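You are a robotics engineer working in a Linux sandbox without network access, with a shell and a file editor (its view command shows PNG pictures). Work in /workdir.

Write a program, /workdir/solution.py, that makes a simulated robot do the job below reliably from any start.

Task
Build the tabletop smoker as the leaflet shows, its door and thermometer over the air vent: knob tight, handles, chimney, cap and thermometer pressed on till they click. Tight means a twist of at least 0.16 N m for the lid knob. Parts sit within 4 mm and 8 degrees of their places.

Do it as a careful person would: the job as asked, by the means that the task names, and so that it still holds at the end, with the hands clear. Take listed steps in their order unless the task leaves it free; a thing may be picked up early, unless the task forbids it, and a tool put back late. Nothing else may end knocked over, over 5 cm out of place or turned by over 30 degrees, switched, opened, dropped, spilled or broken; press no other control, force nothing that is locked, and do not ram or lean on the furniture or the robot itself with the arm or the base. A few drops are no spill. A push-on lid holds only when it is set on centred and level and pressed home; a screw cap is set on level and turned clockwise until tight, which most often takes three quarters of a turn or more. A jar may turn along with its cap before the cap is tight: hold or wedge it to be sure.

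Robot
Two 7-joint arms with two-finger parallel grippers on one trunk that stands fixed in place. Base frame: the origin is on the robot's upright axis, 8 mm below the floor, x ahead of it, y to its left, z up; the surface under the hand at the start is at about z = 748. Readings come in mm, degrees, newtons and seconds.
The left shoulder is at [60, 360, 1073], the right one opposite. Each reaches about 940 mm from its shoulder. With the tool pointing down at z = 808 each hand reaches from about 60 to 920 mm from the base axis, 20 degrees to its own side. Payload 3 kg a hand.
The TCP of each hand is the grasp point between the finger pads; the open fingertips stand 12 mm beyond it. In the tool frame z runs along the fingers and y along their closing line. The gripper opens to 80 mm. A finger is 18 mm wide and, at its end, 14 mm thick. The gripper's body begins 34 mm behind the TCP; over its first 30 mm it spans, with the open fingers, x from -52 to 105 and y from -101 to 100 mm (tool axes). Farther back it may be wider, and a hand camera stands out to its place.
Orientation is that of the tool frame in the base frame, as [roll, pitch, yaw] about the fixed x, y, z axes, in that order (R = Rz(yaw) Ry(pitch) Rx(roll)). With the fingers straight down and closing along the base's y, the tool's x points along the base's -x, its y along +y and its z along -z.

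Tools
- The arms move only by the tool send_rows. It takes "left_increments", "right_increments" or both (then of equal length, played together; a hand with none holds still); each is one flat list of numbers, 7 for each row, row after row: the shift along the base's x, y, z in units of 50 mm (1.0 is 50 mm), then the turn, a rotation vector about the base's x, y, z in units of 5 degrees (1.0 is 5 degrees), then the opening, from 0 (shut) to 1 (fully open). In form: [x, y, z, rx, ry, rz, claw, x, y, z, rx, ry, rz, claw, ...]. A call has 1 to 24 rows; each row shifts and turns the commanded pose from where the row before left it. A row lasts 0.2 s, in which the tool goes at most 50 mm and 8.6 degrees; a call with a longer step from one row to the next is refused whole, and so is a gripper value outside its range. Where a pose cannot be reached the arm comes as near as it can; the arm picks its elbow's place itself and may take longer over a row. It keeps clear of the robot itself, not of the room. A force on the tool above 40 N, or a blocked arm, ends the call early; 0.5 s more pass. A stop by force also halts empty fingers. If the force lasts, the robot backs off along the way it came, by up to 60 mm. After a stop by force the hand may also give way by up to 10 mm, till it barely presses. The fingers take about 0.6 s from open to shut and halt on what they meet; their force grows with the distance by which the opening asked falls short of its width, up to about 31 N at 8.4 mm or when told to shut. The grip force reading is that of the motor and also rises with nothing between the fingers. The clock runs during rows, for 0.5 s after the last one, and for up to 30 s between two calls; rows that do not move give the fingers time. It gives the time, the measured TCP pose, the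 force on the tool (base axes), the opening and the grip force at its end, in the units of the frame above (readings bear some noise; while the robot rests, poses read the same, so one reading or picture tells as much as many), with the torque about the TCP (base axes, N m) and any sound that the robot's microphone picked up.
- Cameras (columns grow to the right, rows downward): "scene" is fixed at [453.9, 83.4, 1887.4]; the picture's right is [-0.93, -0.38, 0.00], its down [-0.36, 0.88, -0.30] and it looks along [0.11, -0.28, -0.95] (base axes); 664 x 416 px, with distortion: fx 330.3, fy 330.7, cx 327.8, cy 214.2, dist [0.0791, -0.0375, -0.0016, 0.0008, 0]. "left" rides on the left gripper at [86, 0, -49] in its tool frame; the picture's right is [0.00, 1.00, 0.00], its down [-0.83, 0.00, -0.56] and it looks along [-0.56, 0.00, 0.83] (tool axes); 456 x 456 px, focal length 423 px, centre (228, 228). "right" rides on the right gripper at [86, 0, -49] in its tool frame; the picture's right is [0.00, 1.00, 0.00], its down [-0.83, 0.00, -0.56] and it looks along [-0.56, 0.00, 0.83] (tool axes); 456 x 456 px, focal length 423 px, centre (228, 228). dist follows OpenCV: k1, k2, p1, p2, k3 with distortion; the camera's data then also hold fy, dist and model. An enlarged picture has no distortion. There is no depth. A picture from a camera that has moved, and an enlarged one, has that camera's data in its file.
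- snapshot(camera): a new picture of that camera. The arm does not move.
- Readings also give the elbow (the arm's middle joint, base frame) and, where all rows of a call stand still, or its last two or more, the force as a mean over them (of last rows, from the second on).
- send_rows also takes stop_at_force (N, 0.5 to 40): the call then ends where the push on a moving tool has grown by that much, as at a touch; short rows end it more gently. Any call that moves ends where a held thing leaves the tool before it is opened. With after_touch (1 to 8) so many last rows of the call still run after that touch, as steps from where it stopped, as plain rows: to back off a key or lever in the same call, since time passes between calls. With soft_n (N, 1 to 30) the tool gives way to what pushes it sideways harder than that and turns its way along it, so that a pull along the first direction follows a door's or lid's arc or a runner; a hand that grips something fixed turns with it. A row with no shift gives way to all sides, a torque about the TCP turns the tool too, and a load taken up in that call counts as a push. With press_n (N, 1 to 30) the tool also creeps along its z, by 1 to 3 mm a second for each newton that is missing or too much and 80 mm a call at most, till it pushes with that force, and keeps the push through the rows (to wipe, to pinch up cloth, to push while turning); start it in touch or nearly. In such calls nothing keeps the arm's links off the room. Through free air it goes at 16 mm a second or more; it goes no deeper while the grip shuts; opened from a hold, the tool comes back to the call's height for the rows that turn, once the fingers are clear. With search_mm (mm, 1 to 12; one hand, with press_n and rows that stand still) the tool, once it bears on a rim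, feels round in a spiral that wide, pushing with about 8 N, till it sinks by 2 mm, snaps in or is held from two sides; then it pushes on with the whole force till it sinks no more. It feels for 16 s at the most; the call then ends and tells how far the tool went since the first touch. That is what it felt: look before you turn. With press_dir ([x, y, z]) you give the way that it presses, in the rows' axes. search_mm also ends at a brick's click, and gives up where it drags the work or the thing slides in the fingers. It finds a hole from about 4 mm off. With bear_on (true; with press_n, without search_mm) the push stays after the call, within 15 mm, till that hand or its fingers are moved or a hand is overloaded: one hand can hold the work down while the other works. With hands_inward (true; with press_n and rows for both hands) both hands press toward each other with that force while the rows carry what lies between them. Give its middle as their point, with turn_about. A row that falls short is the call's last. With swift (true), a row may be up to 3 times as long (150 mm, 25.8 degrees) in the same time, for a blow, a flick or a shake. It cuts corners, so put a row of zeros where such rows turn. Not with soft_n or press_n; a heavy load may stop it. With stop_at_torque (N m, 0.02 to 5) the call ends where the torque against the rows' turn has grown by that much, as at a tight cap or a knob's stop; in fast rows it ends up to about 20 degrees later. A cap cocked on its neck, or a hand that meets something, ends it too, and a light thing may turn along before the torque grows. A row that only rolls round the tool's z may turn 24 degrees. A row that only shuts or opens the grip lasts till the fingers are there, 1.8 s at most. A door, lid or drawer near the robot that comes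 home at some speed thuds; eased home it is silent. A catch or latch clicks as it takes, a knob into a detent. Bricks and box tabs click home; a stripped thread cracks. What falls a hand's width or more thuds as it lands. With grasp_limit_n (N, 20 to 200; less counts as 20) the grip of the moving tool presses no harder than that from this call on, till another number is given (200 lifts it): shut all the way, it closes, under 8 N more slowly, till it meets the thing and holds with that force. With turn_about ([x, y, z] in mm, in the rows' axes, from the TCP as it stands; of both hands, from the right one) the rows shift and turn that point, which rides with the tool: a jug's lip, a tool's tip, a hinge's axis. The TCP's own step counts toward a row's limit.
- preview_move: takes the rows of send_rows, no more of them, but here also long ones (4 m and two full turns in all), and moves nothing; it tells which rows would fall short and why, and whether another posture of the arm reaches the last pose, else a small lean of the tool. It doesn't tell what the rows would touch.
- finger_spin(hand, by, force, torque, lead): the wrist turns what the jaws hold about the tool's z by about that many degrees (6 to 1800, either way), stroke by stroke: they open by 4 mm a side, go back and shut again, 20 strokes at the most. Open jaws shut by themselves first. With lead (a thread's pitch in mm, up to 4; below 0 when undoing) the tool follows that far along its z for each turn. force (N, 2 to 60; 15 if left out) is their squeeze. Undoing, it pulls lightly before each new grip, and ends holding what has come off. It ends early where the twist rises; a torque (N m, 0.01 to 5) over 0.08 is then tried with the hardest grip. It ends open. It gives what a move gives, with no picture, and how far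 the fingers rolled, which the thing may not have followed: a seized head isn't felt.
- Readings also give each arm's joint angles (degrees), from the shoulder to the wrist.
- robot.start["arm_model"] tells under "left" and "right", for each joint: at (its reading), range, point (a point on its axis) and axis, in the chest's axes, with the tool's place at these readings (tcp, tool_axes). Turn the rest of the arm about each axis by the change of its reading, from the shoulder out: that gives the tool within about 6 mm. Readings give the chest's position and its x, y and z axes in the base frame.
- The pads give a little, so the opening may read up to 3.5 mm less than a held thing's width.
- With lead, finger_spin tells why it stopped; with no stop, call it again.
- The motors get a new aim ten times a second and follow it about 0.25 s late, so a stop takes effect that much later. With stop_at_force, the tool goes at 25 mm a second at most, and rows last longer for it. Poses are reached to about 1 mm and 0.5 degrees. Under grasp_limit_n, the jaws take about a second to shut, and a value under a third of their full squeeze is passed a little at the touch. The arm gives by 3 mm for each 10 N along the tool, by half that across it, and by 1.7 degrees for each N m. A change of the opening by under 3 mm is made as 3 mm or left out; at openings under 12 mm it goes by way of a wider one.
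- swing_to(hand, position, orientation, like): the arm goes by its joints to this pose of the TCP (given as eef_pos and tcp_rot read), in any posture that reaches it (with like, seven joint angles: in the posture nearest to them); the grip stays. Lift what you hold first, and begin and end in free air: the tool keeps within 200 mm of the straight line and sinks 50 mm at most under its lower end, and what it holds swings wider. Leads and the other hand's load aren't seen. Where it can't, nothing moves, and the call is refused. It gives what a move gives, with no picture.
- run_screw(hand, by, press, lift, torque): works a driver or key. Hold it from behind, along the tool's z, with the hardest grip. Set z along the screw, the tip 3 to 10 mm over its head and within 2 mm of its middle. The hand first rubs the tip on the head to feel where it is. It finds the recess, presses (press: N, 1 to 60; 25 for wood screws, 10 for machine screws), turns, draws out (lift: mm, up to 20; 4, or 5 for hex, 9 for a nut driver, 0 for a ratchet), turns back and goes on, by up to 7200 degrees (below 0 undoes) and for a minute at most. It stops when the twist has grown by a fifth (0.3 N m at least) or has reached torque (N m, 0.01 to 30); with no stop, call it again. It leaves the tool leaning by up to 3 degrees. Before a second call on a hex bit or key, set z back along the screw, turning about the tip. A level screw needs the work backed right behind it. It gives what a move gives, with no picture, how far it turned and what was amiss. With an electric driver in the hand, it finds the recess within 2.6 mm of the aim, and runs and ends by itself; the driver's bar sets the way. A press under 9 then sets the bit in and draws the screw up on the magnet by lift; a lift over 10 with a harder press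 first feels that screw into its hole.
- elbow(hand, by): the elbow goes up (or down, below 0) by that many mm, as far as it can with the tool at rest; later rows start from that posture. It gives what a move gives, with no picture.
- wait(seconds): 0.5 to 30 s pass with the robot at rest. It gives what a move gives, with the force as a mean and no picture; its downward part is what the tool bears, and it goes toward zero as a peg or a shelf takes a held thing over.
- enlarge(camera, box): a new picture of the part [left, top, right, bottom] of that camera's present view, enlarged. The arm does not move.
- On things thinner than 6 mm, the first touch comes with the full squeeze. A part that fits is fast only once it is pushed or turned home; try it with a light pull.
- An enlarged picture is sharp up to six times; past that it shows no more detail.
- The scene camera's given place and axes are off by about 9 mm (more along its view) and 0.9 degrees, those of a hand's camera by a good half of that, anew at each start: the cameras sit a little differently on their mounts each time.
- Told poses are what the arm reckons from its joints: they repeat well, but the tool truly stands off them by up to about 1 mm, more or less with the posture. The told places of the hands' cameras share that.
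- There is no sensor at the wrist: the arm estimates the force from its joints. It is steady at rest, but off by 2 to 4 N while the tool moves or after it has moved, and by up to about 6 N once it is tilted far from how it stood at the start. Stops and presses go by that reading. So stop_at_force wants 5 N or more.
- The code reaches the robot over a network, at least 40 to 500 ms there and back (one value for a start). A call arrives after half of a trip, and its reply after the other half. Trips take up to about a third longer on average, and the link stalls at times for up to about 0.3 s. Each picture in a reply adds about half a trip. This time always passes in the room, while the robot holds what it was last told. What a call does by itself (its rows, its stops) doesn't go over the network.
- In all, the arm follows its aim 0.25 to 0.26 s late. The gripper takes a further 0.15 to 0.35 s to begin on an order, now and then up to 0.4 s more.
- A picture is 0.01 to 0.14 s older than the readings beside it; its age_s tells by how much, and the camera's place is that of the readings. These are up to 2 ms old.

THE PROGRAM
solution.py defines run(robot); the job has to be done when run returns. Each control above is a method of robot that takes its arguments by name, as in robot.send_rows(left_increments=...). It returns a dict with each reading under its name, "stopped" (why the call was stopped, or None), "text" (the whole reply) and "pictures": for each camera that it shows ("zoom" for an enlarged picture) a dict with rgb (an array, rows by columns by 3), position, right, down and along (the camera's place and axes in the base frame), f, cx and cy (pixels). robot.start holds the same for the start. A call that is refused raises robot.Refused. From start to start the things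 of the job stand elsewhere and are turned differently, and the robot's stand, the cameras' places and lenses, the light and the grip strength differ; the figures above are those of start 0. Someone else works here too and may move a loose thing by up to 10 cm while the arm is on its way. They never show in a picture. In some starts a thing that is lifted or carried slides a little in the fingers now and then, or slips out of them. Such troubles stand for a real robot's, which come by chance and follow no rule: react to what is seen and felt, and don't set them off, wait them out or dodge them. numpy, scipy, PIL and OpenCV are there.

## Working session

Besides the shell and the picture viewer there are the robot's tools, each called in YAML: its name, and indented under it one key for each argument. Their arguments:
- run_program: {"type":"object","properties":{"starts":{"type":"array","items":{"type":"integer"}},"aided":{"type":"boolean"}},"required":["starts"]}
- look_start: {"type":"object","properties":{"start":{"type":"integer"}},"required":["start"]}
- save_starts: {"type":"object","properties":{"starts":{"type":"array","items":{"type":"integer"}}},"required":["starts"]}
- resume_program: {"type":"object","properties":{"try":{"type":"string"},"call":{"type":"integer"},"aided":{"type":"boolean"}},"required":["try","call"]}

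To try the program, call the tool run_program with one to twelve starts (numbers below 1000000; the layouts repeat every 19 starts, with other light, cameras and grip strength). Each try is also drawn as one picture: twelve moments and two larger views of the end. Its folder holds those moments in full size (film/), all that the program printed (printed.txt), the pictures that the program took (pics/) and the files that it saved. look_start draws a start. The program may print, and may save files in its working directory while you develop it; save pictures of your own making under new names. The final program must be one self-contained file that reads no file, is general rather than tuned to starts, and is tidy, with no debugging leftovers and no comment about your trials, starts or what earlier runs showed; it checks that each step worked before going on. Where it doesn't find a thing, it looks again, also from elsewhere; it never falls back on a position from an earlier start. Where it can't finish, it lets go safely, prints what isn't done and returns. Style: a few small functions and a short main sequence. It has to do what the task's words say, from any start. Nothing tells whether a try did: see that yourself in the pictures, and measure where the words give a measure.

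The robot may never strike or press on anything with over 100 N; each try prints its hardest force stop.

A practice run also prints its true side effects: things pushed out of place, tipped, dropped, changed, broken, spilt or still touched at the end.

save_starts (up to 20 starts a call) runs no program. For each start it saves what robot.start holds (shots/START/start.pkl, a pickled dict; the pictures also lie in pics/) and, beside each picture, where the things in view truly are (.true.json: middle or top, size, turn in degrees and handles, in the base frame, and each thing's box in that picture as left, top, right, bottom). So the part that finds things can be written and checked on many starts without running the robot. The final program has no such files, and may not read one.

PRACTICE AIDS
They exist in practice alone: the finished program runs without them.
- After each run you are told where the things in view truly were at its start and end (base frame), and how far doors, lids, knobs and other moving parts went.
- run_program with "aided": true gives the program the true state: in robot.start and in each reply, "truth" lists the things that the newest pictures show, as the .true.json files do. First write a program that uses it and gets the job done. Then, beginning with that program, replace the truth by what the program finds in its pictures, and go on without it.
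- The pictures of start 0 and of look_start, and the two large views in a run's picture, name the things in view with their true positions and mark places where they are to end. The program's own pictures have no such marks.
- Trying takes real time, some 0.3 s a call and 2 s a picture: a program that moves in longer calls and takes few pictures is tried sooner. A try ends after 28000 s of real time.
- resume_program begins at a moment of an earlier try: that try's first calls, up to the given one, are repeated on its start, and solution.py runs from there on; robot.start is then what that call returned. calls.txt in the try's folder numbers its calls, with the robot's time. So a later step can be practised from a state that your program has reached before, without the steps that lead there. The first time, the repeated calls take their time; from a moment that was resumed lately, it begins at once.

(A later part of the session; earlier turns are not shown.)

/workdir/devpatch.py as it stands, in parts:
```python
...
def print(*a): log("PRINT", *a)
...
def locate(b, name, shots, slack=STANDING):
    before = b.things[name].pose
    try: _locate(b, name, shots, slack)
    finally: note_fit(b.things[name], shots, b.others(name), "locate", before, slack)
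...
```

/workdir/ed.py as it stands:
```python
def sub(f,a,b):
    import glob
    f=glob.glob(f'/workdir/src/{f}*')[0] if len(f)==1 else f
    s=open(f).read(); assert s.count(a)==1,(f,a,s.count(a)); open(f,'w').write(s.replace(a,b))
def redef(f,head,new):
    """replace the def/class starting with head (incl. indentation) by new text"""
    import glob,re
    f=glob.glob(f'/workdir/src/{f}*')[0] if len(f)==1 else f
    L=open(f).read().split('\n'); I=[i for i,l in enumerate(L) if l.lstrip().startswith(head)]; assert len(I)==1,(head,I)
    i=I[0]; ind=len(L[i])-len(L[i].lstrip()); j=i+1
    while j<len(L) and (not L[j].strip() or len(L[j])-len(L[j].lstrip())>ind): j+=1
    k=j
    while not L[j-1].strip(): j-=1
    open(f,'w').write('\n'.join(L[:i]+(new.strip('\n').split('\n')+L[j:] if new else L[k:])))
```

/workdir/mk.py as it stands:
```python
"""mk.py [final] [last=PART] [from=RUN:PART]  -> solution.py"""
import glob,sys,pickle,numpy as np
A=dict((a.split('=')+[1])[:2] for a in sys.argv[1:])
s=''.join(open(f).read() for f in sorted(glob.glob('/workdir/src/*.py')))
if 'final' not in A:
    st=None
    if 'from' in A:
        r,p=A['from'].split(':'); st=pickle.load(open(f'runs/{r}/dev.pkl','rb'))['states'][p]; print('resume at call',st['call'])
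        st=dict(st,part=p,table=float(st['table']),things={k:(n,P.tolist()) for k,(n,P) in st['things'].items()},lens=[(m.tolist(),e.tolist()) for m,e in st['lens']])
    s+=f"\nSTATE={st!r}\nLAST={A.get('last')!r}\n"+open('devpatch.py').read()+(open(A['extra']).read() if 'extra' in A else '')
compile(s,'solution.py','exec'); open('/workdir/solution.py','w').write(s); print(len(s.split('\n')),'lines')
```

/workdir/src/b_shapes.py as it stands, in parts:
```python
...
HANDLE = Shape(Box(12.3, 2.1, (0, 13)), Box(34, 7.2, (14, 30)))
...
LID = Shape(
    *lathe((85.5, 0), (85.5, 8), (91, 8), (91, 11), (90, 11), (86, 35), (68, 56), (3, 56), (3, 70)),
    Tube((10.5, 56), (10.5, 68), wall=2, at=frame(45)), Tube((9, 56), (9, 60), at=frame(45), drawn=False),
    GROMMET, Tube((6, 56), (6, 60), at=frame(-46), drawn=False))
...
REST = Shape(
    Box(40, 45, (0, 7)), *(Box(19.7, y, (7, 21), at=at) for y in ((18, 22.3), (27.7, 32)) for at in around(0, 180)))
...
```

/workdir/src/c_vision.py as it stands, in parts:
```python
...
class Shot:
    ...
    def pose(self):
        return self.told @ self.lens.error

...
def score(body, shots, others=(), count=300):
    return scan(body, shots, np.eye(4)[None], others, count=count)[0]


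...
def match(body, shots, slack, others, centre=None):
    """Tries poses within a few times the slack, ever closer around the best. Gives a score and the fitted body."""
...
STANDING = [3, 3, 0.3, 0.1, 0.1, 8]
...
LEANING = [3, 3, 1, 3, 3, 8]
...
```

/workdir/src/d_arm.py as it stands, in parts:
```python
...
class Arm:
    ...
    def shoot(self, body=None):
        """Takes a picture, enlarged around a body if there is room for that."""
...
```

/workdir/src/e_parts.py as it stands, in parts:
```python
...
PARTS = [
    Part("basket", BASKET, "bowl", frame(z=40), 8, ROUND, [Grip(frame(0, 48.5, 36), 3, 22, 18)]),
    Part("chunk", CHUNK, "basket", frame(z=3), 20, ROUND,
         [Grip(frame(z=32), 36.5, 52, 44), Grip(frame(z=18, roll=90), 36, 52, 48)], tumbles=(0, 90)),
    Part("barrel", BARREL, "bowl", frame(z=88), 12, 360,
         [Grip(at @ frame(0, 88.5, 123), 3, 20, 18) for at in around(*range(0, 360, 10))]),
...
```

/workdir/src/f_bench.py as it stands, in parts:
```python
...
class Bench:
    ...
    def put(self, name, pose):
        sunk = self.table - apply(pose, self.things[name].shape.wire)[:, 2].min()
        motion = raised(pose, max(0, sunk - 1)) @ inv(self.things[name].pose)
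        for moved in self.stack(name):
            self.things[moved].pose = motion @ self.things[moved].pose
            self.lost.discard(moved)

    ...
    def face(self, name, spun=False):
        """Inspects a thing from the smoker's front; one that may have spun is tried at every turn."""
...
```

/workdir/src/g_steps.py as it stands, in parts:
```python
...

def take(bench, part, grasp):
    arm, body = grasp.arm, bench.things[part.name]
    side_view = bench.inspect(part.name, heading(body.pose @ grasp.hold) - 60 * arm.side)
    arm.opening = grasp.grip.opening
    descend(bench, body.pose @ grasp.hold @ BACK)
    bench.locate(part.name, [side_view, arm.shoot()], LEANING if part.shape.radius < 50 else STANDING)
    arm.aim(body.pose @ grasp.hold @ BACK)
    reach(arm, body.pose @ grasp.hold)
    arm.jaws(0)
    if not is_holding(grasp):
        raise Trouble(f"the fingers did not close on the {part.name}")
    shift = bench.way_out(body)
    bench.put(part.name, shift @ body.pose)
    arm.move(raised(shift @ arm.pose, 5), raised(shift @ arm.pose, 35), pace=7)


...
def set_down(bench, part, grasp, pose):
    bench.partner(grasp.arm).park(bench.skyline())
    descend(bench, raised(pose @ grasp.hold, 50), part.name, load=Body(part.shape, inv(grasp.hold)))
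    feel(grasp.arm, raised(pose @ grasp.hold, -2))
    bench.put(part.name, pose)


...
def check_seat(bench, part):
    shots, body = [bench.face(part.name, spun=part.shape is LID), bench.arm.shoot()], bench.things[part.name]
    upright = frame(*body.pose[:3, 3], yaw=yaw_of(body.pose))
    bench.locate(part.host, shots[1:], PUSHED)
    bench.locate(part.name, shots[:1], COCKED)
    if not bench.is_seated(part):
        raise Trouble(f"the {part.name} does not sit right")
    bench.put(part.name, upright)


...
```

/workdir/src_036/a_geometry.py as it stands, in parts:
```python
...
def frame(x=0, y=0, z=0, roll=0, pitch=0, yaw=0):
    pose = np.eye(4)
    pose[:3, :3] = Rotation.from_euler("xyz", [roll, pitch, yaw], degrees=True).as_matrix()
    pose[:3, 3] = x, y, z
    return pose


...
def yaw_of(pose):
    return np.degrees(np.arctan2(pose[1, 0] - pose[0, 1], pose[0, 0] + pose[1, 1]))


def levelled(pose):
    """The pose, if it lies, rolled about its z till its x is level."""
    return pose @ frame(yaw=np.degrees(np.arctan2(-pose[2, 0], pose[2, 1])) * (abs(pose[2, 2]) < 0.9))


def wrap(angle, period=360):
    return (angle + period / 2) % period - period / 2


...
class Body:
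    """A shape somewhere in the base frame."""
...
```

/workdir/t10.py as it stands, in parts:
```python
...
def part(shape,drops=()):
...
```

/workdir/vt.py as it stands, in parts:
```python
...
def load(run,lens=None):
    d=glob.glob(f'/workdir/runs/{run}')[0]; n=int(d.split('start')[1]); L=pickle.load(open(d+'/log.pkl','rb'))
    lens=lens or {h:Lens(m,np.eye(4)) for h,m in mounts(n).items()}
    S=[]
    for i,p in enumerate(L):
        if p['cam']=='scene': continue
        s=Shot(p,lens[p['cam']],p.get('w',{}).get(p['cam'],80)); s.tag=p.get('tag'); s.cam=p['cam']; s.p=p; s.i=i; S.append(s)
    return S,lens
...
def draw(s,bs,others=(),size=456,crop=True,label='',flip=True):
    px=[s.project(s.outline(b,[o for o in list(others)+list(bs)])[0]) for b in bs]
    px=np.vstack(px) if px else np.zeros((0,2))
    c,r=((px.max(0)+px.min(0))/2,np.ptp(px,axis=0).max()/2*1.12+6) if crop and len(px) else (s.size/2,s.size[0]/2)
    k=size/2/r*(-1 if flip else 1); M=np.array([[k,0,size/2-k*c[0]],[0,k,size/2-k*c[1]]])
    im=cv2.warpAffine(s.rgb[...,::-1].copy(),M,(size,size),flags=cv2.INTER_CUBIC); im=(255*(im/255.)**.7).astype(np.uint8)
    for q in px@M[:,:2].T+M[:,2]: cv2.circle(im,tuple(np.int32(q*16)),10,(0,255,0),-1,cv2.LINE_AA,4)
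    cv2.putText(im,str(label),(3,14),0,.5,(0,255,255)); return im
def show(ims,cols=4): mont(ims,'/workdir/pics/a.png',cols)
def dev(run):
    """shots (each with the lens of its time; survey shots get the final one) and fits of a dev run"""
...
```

```bash
cd /workdir && cat rv.py | head -c 3500; sed -n 205,300p src/c_vision.py
```

```text
"""helpers to replay reviews"""
from vt import *
class Fake:
    Refused=Exception
    def __init__(s,n): s.start=pickle.load(open(f'/workdir/shots/{n%19}/start.pkl','rb'))
def reviews(D):
    R=[]
    for i,p in enumerate(D['shots']):
        if 'review' in p['tag']:
            if R and R[-1][-1]==i-1 and sum('overview' in D['shots'][j]['tag'] for j in R[-1])<16: R[-1].append(i)
            else: R.append([i])
    return R
def bench_at(run,D,i):
    b=Bench(Fake(int(run.split('start')[1]))); p=D['shots'][i]; part=p['tag'].split(':')[0]; st=D['states'][part]
    for k,(n,P) in D['states']['basket']['things'].items(): b.things[k].pose=P
    b.lost=set(); b.note_places(); b.table=p['table']; b.carriers=dict(st['carriers'])
    for k,(n,P) in list(st['things'].items())+list(p['things'].items()): b.things[k].pose=P
    b.lost=set(b.things)-set(p['things'])
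    for a,(m,e) in zip(b.arms,st['lens']): a.lens.error=e
    return b,next(q for q in PARTS if q.name==part)
def desc(b): return f"{b.middle.round()} t{180-lean(b.pose):.0f}"
if __name__=='__main__':
    run=sys.argv[1]; S,D=dev(run); R=reviews(D); print([(k,D['shots'][r[0]]['tag'].split(':')[0],len(r)) for k,r in enumerate(R)])
    old=[S[i] for i in range(16)]
    for k in eval(sys.argv[2]):
        b,p=bench_at(run,D,R[k][0]); shots=[S[i] for i in R[k]]; b.carriers.pop(p.name,None); b.lost.add(p.name); b.first_shots=old; t=time.time()
        f=(b.standing(p.name,shots) if p.name in LAYOUT else [])+b.fallen(p,shots)
        print(k,p.name,round(time.time()-t),[t['centre'] for s in shots for t in s.p['truth'] or [] if t['name'] in FULL and t['name'].split()[-1]==p.name.split()[-1]][-2:])
        for m,body in ranked(f)[:7]: print('  ',round(m,2),'old',round(score(body,old,b.others()),2),desc(body))
        m,body=match(Body(p.shape,b.seat(p)),shots,FALLEN,b.others()); print('  seat',round(m,2),desc(body),{n:round(clearance([body],[o],0),1) for n,o in b.things.items() if n!=p.name and clearance([body],[o],0)<0})


def turned_every_way(body, turns, shots, others):
    """Scores and bodies for the same thing in about the same place, but in other attitudes."""
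    bodies = (Body(body.shape, frame(*body.middle - apply(turn, body.shape.middle)) @ turn) for turn in turns)
    rough = ranked(scan(turned, shots, grid(2, 8, 8, 12), others, count=90) for turned in bodies)
    return [match(turned, shots, FALLEN, others) for _, turned in rough[:10]]


# By how much the x, y, z, roll, pitch and yaw of a thing are expected to be off.
STANDING = [3, 3, 0.3, 0.1, 0.1, 8]
PUSHED = [3, 3, 0.3, 0.1, 0.1, 1]
LEANING = [3, 3, 1, 3, 3, 8]
COCKED = [1, 1, 0.3, 1, 1, 1]
FALLEN = [3, 3, 3, 6, 6, 6]
HELD = [2, 0.5, 2, 1, 3, 1]
SHIFTED = [1, 1, 1, 0.01, 0.01, 0.01]
STRAY = 0.006  # what a pose that is off by so much has to gain in score


def adjust(sightings, place, slack):
    """Finds the numbers for place() that lay each (shot, body, others) on the picture's edges.

    slack tells how far each number is expected to lie from zero.
    """
    def misses(trial):
        place(trial * slack)
        return np.concatenate([((shot.project(apply(body.pose, points)) - found) * normals).sum(1)
                               for shot, body, points, normals, found in matches])

    amounts, unit = np.zeros(len(slack)), np.eye(len(slack))
    for reach in (4, 3, 2, 1.5):
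        matches, weights = [], []
        for shot, body, others in sightings:
            points, normals = shot.outline(body, others)
            if len(points):
                pixels = reach * shot.closeness(body)
                found, clear = shot.nearest_edges(points, normals, pixels)
                matches.append((shot, body, apply(inv(body.pose), points), normals * 2 / pixels, found))
                weights.extend(clear * min(1, np.sqrt(200 / len(points))))
        if not matches:
            break
        miss, step = misses(amounts), 0 * amounts
        slopes = np.transpose([(misses(amounts + 1e-6 * way) - miss) / 1e-6 for way in unit])
        for _ in range(8):
            trusted = slopes.T * (weights / (1 + (miss + slopes @ step) ** 2)) ** 2
            step = -np.linalg.solve(trusted @ slopes + unit, trusted @ miss + amounts)
        amounts += step
        place(amounts * slack)
    return amounts * slack


def fit(body, shots, slack, others, centre=None):
    """Moves the body onto its edges, by shifts and turns in the centre's frame (by default upright at its foot)."""
    pose, centre = body.pose, frame(*body.pose[:3, 3]) if centre is None else centre

    def place(amounts):
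        body.pose = about(centre, frame(*amounts)) @ pose

    adjust([(shot, body, others) for shot in shots], place, slack)


def crossing(first, second, pixels):
    """Where the rays through paired pixels of two shots meet, and by how much they miss."""
    a, b = (np.c_[(p - shot.centre) / shot.focal, np.ones(len(p))] @ shot.pose[:3, :3].T
            for shot, p in zip((first, second), pixels))
    base, across = second.pose[:3, 3] - first.pose[:3, 3], np.cross(a, b)
    depth = (np.cross(base, b) * across).sum(1) / (across ** 2).sum(1)
    return first.pose[:3, 3] + depth[:, None] * a, across @ base / norm(across, axis=1)


def common_spots(shots, table):
    """Pairs of shots with the pixels of spots on or over the table that both show."""
    sift = cv2.SIFT_create(1500, contrastThreshold=0.01, enable_precise_upscale=True)
    spots, pairs = {}, []
    for shot in shots:
        grey = np.uint8(16 * np.sqrt(np.float32(cv2.cvtColor(shot.rgb, cv2.COLOR_RGB2GRAY))))
        keys, looks = sift.detectAndCompute(grey, None)
        if len(keys) > 1:
            spots[shot] = np.array([key.pt for key in keys]), np.sqrt(looks / looks.sum(1, keepdims=True))
    for a, b in itertools.combinations(spots, 2):
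        twins = np.array([(best.queryIdx, best.trainIdx)
                          for best, second in cv2.BFMatcher().knnMatch(spots[a][1], spots[b][1], k=2)
                          if best.distance < 0.75 * second.distance], int).reshape(-1, 2)
        pixels = np.array([spots[a][0][twins[:, 0]], spots[b][0][twins[:, 1]]])
        points, miss = crossing(a, b, pixels)
        good = (abs(miss) < 35) & (abs(points[:, 2] - table - 40) < 100)
        if good.sum() >= 6:
            pairs.append((a, b, pixels[:, good]))
    return pairs


def centre_on_fingers(lens, shots, span):
    """Shifts the lens, by the span at most, to the place from which the fingers look as they do."""
    def marks(shifts):
        return sum(scores(shot.fingers, [shot], about(shot.pose, shifts), (), blur=2, count=150)
```

```bash
cd /workdir && cat vt.py | head -c 3000; sed -n 150,204p src/c_vision.py
```

```text
import glob,pickle,sys,time
exec(''.join(open(f).read() for f in sorted(glob.glob('/workdir/src/*.py'))))
from mont import mont
np.set_printoptions(precision=2,suppress=True,linewidth=170)
def T(p,R): M=np.eye(4); M[:3,:3]=R; M[:3,3]=p; return M
def told(p): return T(p['position'],Rotation.from_matrix(np.transpose([p['right'],p['down'],p['along']])).as_matrix())
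def mounts(n):
    st=pickle.load(open(f'/workdir/shots/{n%19}/start.pkl','rb'))
    return {h:inv(frame(*st[h+'_eef_pos'],*st[h+'_tcp_rot']))@told(st['pictures'][h]) for h in ('left','right')}
def load(run,lens=None):
    d=glob.glob(f'/workdir/runs/{run}')[0]; n=int(d.split('start')[1]); L=pickle.load(open(d+'/log.pkl','rb'))
    lens=lens or {h:Lens(m,np.eye(4)) for h,m in mounts(n).items()}
    S=[]
    for i,p in enumerate(L):
        if p['cam']=='scene': continue
        s=Shot(p,lens[p['cam']],p.get('w',{}).get(p['cam'],80)); s.tag=p.get('tag'); s.cam=p['cam']; s.p=p; s.i=i; S.append(s)
    return S,lens
def lens0():
    C=pickle.load(open('/workdir/cal0.pkl','rb')); return {h:Lens(m,frame(*C[h][:6])) for h,m in mounts(0).items()}
LEAFLET = Shape(Box(1, 210, (0, 297), at=frame(pitch=30)))
NAMES=dict(bowl=(BOWL,3.2),basket=(BASKET,0),chunk=(CHUNK,0),barrel=(BARREL,-5.5),door=(DOOR,0),pan=(PAN,0),grate=(GRATE,0),lid=(LID,0),handle=(HANDLE,0),knob=(KNOB,0),chimney=(CHIMNEY,0),cap=(CAP,0),thermometer=(THERMOMETER,0),stand=(STAND,0),rest=(REST,0),leaflet=(LEAFLET,96))
FULL='fire bowl,charcoal basket,hickory chunk,smoker barrel,fire door,water pan,cooking grate,smoker lid,side handle,lid knob,chimney,chimney cap,lid thermometer,parts stand,handle rest,leaflet'.split(',')
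def bodies(tr):
    W={}
    for x in tr:
        n=x['name'].split()[-1]
        if x['name'] in FULL:
            sh,dx=NAMES[n]; b=Body(sh,frame(*x['centre'][:2],x['foot_top_z'][0],yaw=x['yaw']+90)@frame(-dx))
            if n in W and n in('handle','leaflet') and norm(W[n].middle-b.middle)>5: n+='2'
            W[n]=b
    return W
def truth(run): return bodies(pickle.load(open(glob.glob(f'/workdir/runs/{run}')[0]+'/truth.pkl','rb')))
RUNS=[f'015_start{n}' for n in(1,2,3,4)]+[f'016_start{n}' for n in(8,9,11,13,14,15,17,19)]
def draw(s,bs,others=(),size=456,crop=True,label='',flip=True):
    px=[s.project(s.outline(b,[o for o in list(others)+list(bs)])[0]) for b in bs]
    px=np.vstack(px) if px else np.zeros((0,2))
    c,r=((px.max(0)+px.min(0))/2,np.ptp(px,axis=0).max()/2*1.12+6) if crop and len(px) else (s.size/2,s.size[0]/2)
    k=size/2/r*(-1 if flip else 1); M=np.array([[k,0,size/2-k*c[0]],[0,k,size/2-k*c[1]]])
    im=cv2.warpAffine(s.rgb[...,::-1].copy(),M,(size,size),flags=cv2.INTER_CUBIC); im=(255*(im/255.)**.7).astype(np.uint8)
    for q in px@M[:,:2].T+M[:,2]: cv2.circle(im,tuple(np.int32(q*16)),10,(0,255,0),-1,cv2.LINE_AA,4)
    cv2.putText(im,str(label),(3,14),0,.5,(0,255,255)); return im
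def show(ims,cols=4): mont(ims,'/workdir/pics/a.png',cols)
def dev(run):
    """shots (each with the lens of its time;    marks = body.shape.drawing(True)
    angle = max(range(-span, span + 1, 2), key=lambda yaw: score(
        Body(marks, body.pose @ frame(yaw=yaw)), shots, others, count=30000) - min(abs(yaw), 10) / 30000)
    return Body(body.shape, body.pose @ frame(yaw=angle))


def brownness(body, shots, others):
    """The share of the picture in and around the body that is about as brown as the table."""
    brown = [False]
    for shot, scale in itertools.product(shots, (0.7, 1.7)):
        pixels = shot.project(body.middle + scale * (shot.outline(body, others)[0] - body.middle))
        column, row = np.int32(pixels[shot.shows(pixels)]).T
        red, _, blue = shot.rgb[row, column].T + 5.0
        brown.extend(red > 1.35 * blue)
    return np.mean(brown)


def brass_ahead(lid, shots, others):
    """The lid, turned half round if that brings its grommet onto the browner of its two rings."""
    pose = max(lid.pose @ around(0, 180), key=lambda pose: brownness(Body(Shape(GROMMET), pose), shots, others))
    return Body(lid.shape, pose)


def match(body, shots, slack, others, centre=None):
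    """Tries poses within a few times the slack, ever closer around the best. Gives a score and the fitted body."""
    centre = frame(*body.middle) if centre is None else centre
    best, random = np.zeros((1, 6)), np.random.default_rng(0)
    for spread, blur in ((3, 3), (1.5, 2), (1, 2), (0.6, 1), (0.3, 1)):
        trials = random.choice(best, 3000) + random.normal(size=(3000, 6)) * random.uniform(0, spread, (3000, 1))
        marks = scores(body, shots, about(centre, motions(trials * slack)), others, blur, 150)
        best = trials[np.argsort(STRAY * norm(trials, axis=1) - marks)[:60]]
    near, far = (Body(body.shape, about(centre, frame(*amounts * slack)) @ body.pose)
                 for amounts in (0 * best[0], best[0]))
    for found in (near, far):
        fit(found, shots, slack, others, centre)
    return ranked([(score(near, shots, others), near), (score(far, shots, others) - STRAY * norm(best[0]), far)])[0]


def shortlist(scored, count):
    """The best bodies, no more than a quarter of them at one place."""
    kept = []
    for _, body in ranked(scored):
        if len(kept) < count and sum(norm(body.middle - other.middle) < 25 for other in kept) < count / 4:
            kept.append(body)
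    return kept


def search(shape, poses, shots, slack, others):
    """Looks for the shape within 100 mm of each pose. Gives scores and bodies."""
    cells, rough = grid(68, 68, 68)[:, None] @ grid(4, 32, 32), []
    for pose in poses:
        marks = scores(Body(shape, pose), shots, np.concatenate(cells), (), blur=3, count=90).reshape(len(cells), -1)
        rough += [(own.max(), Body(shape, cell[own.argmax()] @ pose)) for cell, own in zip(cells, marks)]
    finer = (scan(body, shots, grid(2, 14, 14), others, blur=2, count=90) for body in shortlist(rough, 80))
    return [match(body, shots, slack, others) for body in shortlist(finer, 12)]
```

```bash
cd /workdir && export OMP_NUM_THREADS=1 OPENBLAS_NUM_THREADS=1 && cat > q10.py <<'E'
from rv import *
ims=[]
for run in sys.argv[1:]:
    S,D=dev(run); F=[x for x in D['fits'] if x['part']=='right handle' and x['shape']=='HANDLE' and x['who']=='locate' and len(x['shots'])==2][0]
    sh=[S[i] for i in F['shots']]; o=[Body(globals()[n],P) for n,P in F['others']]
    H=Body(HANDLE,F['pose']); m,U=match(Body(HANDLE,F['before']),sh,STANDING,o)
    print(run,'lean',round(score(H,sh,o),3),'upright',round(m,3),(inv(U.pose)@H.pose@[0,0,22,1]).round(1))
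    for s in sh[:1]:
        a=draw(s,[H],o,size=380,label='lean'); b=draw(s,[U],o,size=380,label='up')
        ims+=[a,b]
    s=sh[1]; ims+=[draw(s,[H],o,size=380,label='lean'),draw(s,[U],o,size=380,label='up')]
show(ims)
E
python3 q10.py 033_start132 033_start116 030_start39
```

```text
033_start132 lean 0.355 upright 0.332 [ 0.1  0.2 22.2  1. ]
033_start116 lean 0.394 upright 0.36 [ 0.1  0.1 22.5  1. ]
030_start39 lean 0.372 upright 0.359 [ 0.1  0.7 21.7  1. ]
```

View /workdir/pics/a.png

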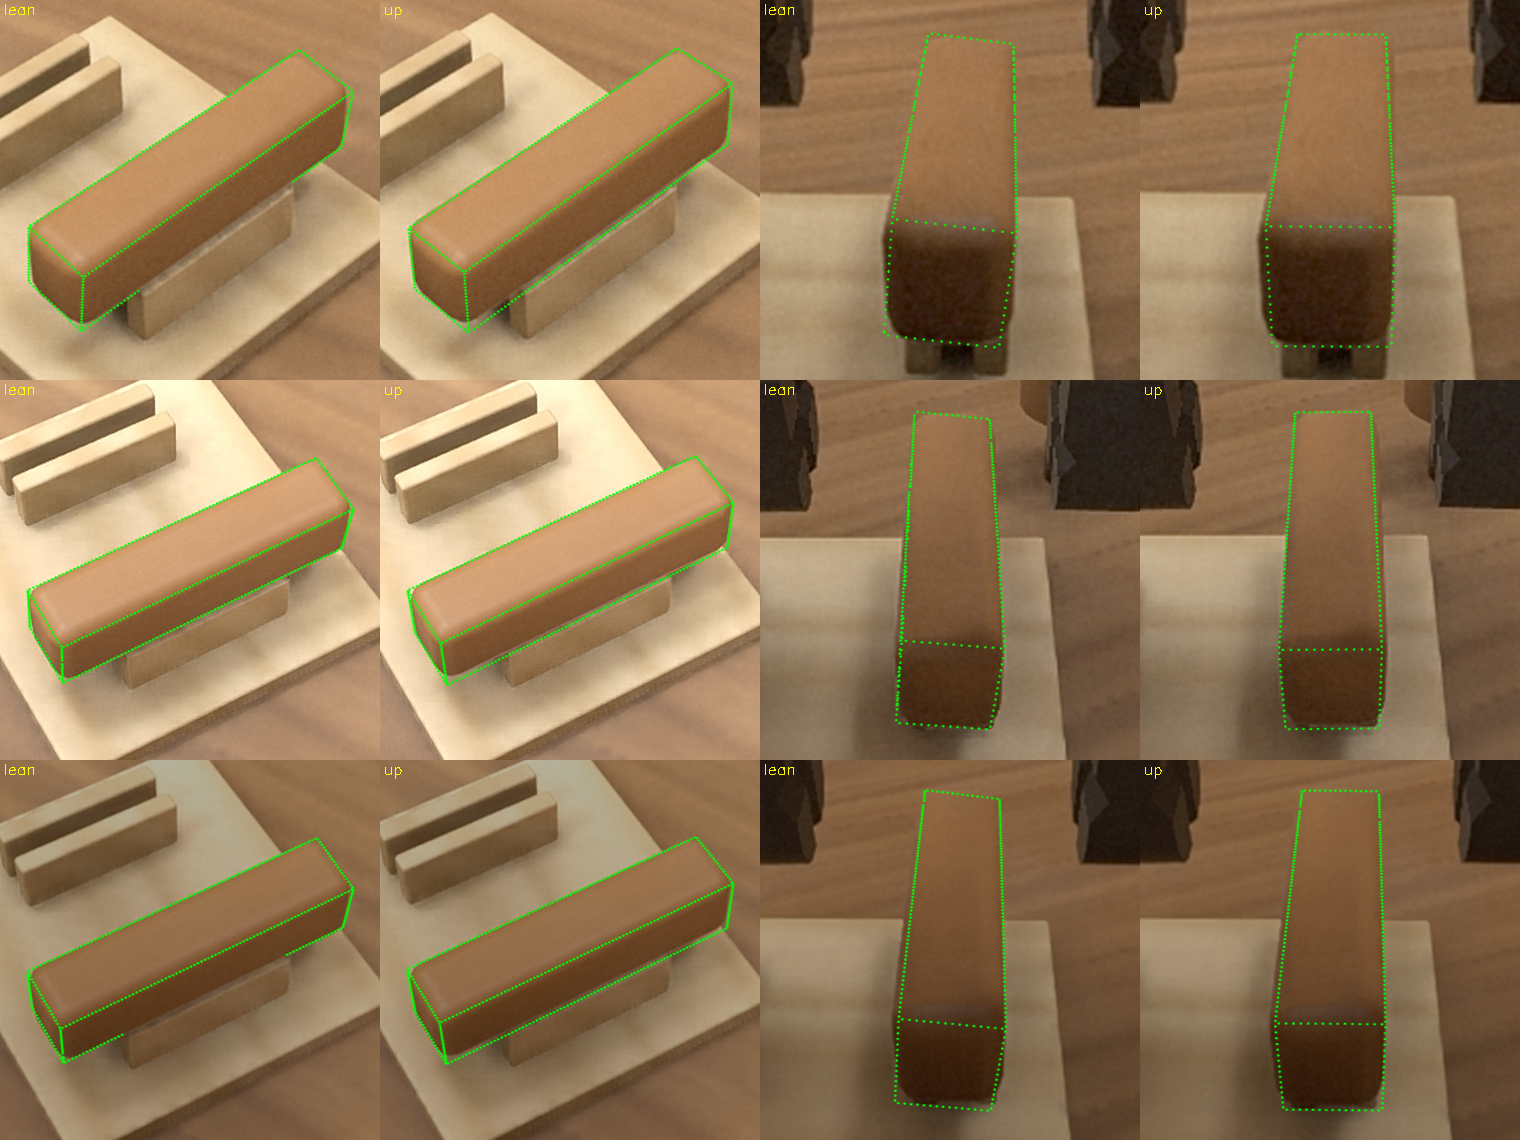

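```bash
cd /workdir && export OMP_NUM_THREADS=1 OPENBLAS_NUM_THREADS=1 && cat > q11.py <<'E'
from rv import *
R=collections.defaultdict(list)
for f in sorted(glob.glob('runs/0[23]*/dev.pkl')):
    if f[5:8] not in('029','030','031','032','033'): continue
    D=pickle.load(open(f,'rb'))
    for p in PARTS:
        if p.shape.radius>=50: continue
        nm=next(k for k,v in globals().items() if v is p.shape and k.isupper())
        F=[x for x in D['fits'] if x['part']==p.name and x['shape']==nm and x['who']=='locate' and x['slack']==LEANING]
        if F:
            q=F[0]['pose']; up=frame(*q[:3,3],yaw=yaw_of(q)); e=Rotation.from_matrix((inv(up)@q)[:3,:3]).as_euler('xyz',degrees=True)
            R[p.name].append((np.hypot(*e[:2]),e[0],e[1],(q-F[0]['before'])[2,3]))
for k,v in R.items():
    v=np.array(v); print(k,len(v),'lean pct',np.percentile(v[:,0],[10,50,75,90,100]).round(1),'roll',np.percentile(v[:,1],[0,25,50,75,100]).round(1),'pitch',np.percentile(v[:,2],[0,50,100]).round(1),'dz',np.percentile(v[:,3],[0,50,100]).round(1))
E
python3 q11.py
```

```text
chunk 40 lean pct [0.3 0.5 0.7 1.  1.3] roll [-1.  -0.4 -0.3  0.3  0.8] pitch [-0.3  0.2  1.1] dz [-1.5 -0.6  0.1]
door 40 lean pct [1.5 2.7 3.  3.6 3.9] roll [-0.4 -0.2 -0.1  0.1  0.7] pitch [-3.9 -2.7 -1. ] dz [-1.   0.1  2.5]
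left handle 38 lean pct [0.9 3.6 4.4 5.1 6.9] roll [-2.3  1.2  3.4  4.4  6.9] pitch [-1.1  0.1  2.4] dz [-0.9  0.3  4.7]
right handle 37 lean pct [0.5 2.4 5.3 6.2 7.1] roll [-4.7  0.2  2.   5.2  6.9] pitch [-1.1 -0.1  1.7] dz [-0.9  0.5  4.6]
knob 36 lean pct [0.2 0.3 0.5 0.6 1.2] roll [-0.6 -0.1  0.   0.2  0.8] pitch [-1.  -0.2  1. ] dz [-0.9 -0.3  1.1]
chimney 36 lean pct [0.  0.1 0.2 0.4 0.6] roll [-0.3 -0.1 -0.   0.1  0.5] pitch [-0.2  0.   0.6] dz [-0.4  0.2  1.2]
cap 36 lean pct [0.2 0.3 0.5 0.7 0.9] roll [-0.7 -0.1  0.1  0.3  0.7] pitch [-0.8 -0.2  0.1] dz [-0.7  0.3  1.2]
thermometer 36 lean pct [1.1 1.7 1.9 2.4 4.3] roll [-3.1 -0.8 -0.5 -0.1  0.2] pitch [0.9 1.6 2.9] dz [-0.9  0.4  1.1]
```

```bash
cd /workdir && export OMP_NUM_THREADS=1 OPENBLAS_NUM_THREADS=1 && cat > q12.py <<'E'
from rv import *
UP=[3,3,1,.1,.1,8]; R=[]
for f in sorted(glob.glob('runs/0[23]*/dev.pkl')):
    if f[5:8] not in sys.argv[1:]: continue
    S,D=dev(f[5:-8])
    for name in('left handle','right handle'):
        F=[x for x in D['fits'] if x['part']==name and x['shape']=='HANDLE' and x['who']=='locate' and len(x['shots'])==2]
        if not F or 'rest' not in D['shots'][F[0]['shots'][0]]['things']: continue
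        F=F[0]; sh=[S[i] for i in F['shots']]; o=[Body(globals()[n],P) for n,P in F['others']]
        b=F['before']; m,U=match(Body(HANDLE,frame(*b[:3,3],yaw=yaw_of(b))),sh,UP,o)
        m2,rest=match(Body(REST,D['shots'][F['shots'][0]]['things']['rest'][1]),sh,UP,[U]); rel=inv(rest.pose)@U.pose
        r=np.r_[rel[0,3],abs(rel[1,3])-25,rel[2,3]-7,wrap(yaw_of(rel),180),(U.pose-b)[2,3],(F['pose']-b)[2,3],m,score(U,sh[1:],o),np.degrees(np.arccos(b[2,2]))]; R.append(r)
        if abs(r[:6]).max()>1.6: print(f[5:-8],name,r.round(2))
print(np.percentile(R,[0,10,50,90,100],axis=0).round(2))
E
(python3 q12.py 029 030 > a1.txt & python3 q12.py 031 032 033 > a2.txt; wait); cat a1.txt a2.txt | head -c 4000
```

```text
029_start1015 left handle [0.23 0.67 1.65 0.29 1.17 0.85 0.28 0.24 0.03]
029_start1018 left handle [-0.36 -0.36  1.76  0.06  0.83  0.55  0.33  0.27  0.05]
029_start2027 left handle [ 0.25  0.28  1.64 -0.09  1.04  1.09  0.32  0.32  0.01]
029_start2027 right handle [ 0.16  0.08  1.66 -0.18  0.88  0.79  0.36  0.33  0.02]
029_start32 left handle [0.21 0.46 1.82 0.71 1.23 1.36 0.32 0.28 0.03]
029_start33 right handle [-0.07  0.4   2.24  0.48  1.41  1.34  0.33  0.27  0.03]
030_start1018 left handle [-0.6  -0.2   1.65  0.09  0.42  0.03  0.33  0.27  0.04]
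030_start1018 right handle [-0.44 -0.01  1.85  0.3   0.23  0.    0.34  0.27  0.02]
030_start32 left handle [ 0.28  0.27  1.79 -0.08  1.01  0.94  0.32  0.29  0.02]
030_start38 right handle [-0.81  0.76  2.05  0.19  1.22  0.76  0.31  0.26  0.04]
030_start40 left handle [ 0.05 -0.03  1.69  0.87 -0.19 -0.46  0.35  0.34  0.03]
030_start40 right handle [-0.33  0.94  1.91  0.25  0.03 -0.01  0.37  0.3   0.02]
030_start45 left handle [ 0.25  0.04  1.62  0.61  0.05 -0.27  0.37  0.33  0.05]
030_start45 right handle [-0.   -0.17  1.81 -0.22  0.41  0.54  0.35  0.3   0.01]
[[-0.81 -0.36  0.4  -0.22 -0.76 -0.91  0.28  0.2   0.01]
 [-0.47 -0.17  1.1  -0.1  -0.01 -0.39  0.31  0.23  0.02]
 [ 0.17  0.17  1.56  0.25  0.77  0.61  0.33  0.28  0.03]
 [ 0.43  0.6   1.86  1.11  1.23  1.08  0.36  0.33  0.05]
 [ 1.02  0.94  2.24  1.43  1.41  1.36  0.39  0.36  3.33]]
031_start100 left handle [-3.34 -1.35  2.36  0.85  4.68  4.73  0.3   0.36  0.05]
031_start100 right handle [-2.48  0.91  2.58  0.37  4.25  4.64  0.26  0.3   0.08]
031_start101 left handle [ 0.    0.24  1.81  0.68  0.56 -0.38  0.35  0.33  0.07]
031_start102 right handle [-0.14  0.51  1.7  -0.14 -0.06 -0.08  0.36  0.32  0.07]
031_start103 right handle [ 0.67 -0.82  0.21  1.87 -0.57 -0.49  0.33  0.21  0.06]
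031_start104 left handle [0.09 0.08 1.61 0.65 0.68 0.98 0.36 0.34 0.04]
031_start104 right handle [0.05 0.31 1.79 0.44 0.54 0.53 0.35 0.27 0.03]
032_start108 right handle [-0.5   1.06  3.06 -0.06  1.98  0.55  0.32  0.25  0.01]
032_start109 left handle [-0.99 -0.74  1.98 -0.14  0.24  0.3   0.32  0.26  0.03]
032_start110 left handle [ 0.16 -0.29  1.96 -0.49 -0.41 -0.26  0.3   0.26  0.02]
032_start114 left handle [-0.54  0.65  1.93  0.04  1.   -0.72  0.32  0.28  0.01]
032_start114 right handle [-0.13  0.33  2.15 -0.33  0.77  0.58  0.34  0.26  0.03]
032_start115 right handle [-0.17  1.    1.84  0.15  0.56  0.1   0.38  0.32  0.06]
033_start117 right handle [-0.07  0.09  1.87 -0.22  0.72  0.12  0.35  0.32  0.05]
033_start118 left handle [-0.09  0.02  1.73  0.94  0.23 -0.11  0.36  0.33  0.02]
033_start118 right handle [-0.03 -0.19  1.63 -0.18 -0.23 -0.46  0.33  0.27  0.09]
033_start120 left handle [ 0.05 -0.32  1.74  0.38  0.28  0.23  0.34  0.32  0.06]
033_start125 left handle [0.61 0.6  2.52 0.07 0.95 0.31 0.29 0.27 0.1 ]
033_start129 left handle [-0.34 -0.07  0.86 -0.45  0.07  1.69  0.27  0.16  0.05]
033_start132 left handle [-0.04 -0.8   1.82 -0.36  0.86  1.01  0.32  0.33  0.04]
[[-3.34 -1.35  0.19 -0.49 -0.74 -0.89  0.26  0.16  0.  ]
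 [-0.52 -0.46  0.77 -0.27 -0.36 -0.58  0.3   0.24  0.02]
 [ 0.05  0.12  1.49  0.37  0.37  0.24  0.34  0.28  0.05]
 [ 0.64  0.66  2.07  0.99  0.93  1.    0.37  0.33  0.08]
 [ 0.97  1.06  3.06  1.87  4.68  4.73  0.38  0.36  0.1 ]]
```

```bash
cd /workdir && python3 - <<'E'
from ed import *
sub('a','''def levelled(pose):''','''def upright(pose):
    return frame(*pose[:3, 3], yaw=yaw_of(pose))


def levelled(pose):''')
sub('c','''LEANING = [3, 3, 1, 3, 3, 8]
''','''SLOTTED = [3, 3, 1, 0.1, 0.1, 8]
LEANING = [3, 3, 1, 3, 3, 8]
''')
sub('g','''def take(bench, part, grasp):
''','''def pinpoint(bench, part, shots):
    pose, slack = bench.things[part.name].pose, LEANING if part.shape.radius < 50 else STANDING
    if part.shape is HANDLE and pose[2, 2] > 0.98:  # its round edges feign a lean; gripped so, it jams in its slot
        bench.put(part.name, upright(pose))
        slack = SLOTTED
    bench.locate(part.name, shots, slack)


def take(bench, part, grasp):
''')
sub('g','''    bench.locate(part.name, [side_view, arm.shoot()], LEANING if part.shape.radius < 50 else STANDING)
''','''    pinpoint(bench, part, [side_view, arm.shoot()])
''')
sub('g','''    shots, body = [bench.face(part.name, spun=part.shape is LID), bench.arm.shoot()], bench.things[part.name]
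    upright = frame(*body.pose[:3, 3], yaw=yaw_of(body.pose))
''','''    shots = [bench.face(part.name, spun=part.shape is LID), bench.arm.shoot()]
    pose = upright(bench.things[part.name].pose)
''')
sub('g','''    bench.put(part.name, upright)
''','''    bench.put(part.name, pose)
''')
E
grep -n "upright" src/*.py devpatch.py | head -c 1500; diff -r src src_036 | head -c 3000; python3 mk.py last=pan
```

```text
src/a_geometry.py:57:def upright(pose):
src/c_vision.py:259:    """Moves the body onto its edges, by shifts and turns in the centre's frame (by default upright at its foot)."""
src/g_steps.py:45:        bench.put(part.name, upright(pose))
src/g_steps.py:283:    pose = upright(bench.things[part.name].pose)
diff -r src/a_geometry.py src_036/a_geometry.py
57,60d56
< def upright(pose):
<     return frame(*pose[:3, 3], yaw=yaw_of(pose))
< 
< 
diff -r src/c_vision.py src_036/c_vision.py
217d216
< SLOTTED = [3, 3, 1, 0.1, 0.1, 8]
diff -r src/g_steps.py src_036/g_steps.py
42,49d41
< def pinpoint(bench, part, shots):
<     pose, slack = bench.things[part.name].pose, LEANING if part.shape.radius < 50 else STANDING
<     if part.shape is HANDLE and pose[2, 2] > 0.98:  # its round edges feign a lean; gripped so, it jams in its slot
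<         bench.put(part.name, upright(pose))
<         slack = SLOTTED
<     bench.locate(part.name, shots, slack)
< 
< 
55c47
<     pinpoint(bench, part, [side_view, arm.shoot()])
---
>     bench.locate(part.name, [side_view, arm.shoot()], LEANING if part.shape.radius < 50 else STANDING)
282,283c274,275
<     shots = [bench.face(part.name, spun=part.shape is LID), bench.arm.shoot()]
<     pose = upright(bench.things[part.name].pose)
---
>     shots, body = [bench.face(part.name, spun=part.shape is LID), bench.arm.shoot()], bench.things[part.name]
>     upright = frame(*body.pose[:3, 3], yaw=yaw_of(body.pose))
288c280
<     bench.put(part.name, pose)
---
>     bench.put(part.name, upright)
1730 lines
```

```bash
cd /workdir && python3 mk.py "last=right handle"
```

```text
1730 lines
```

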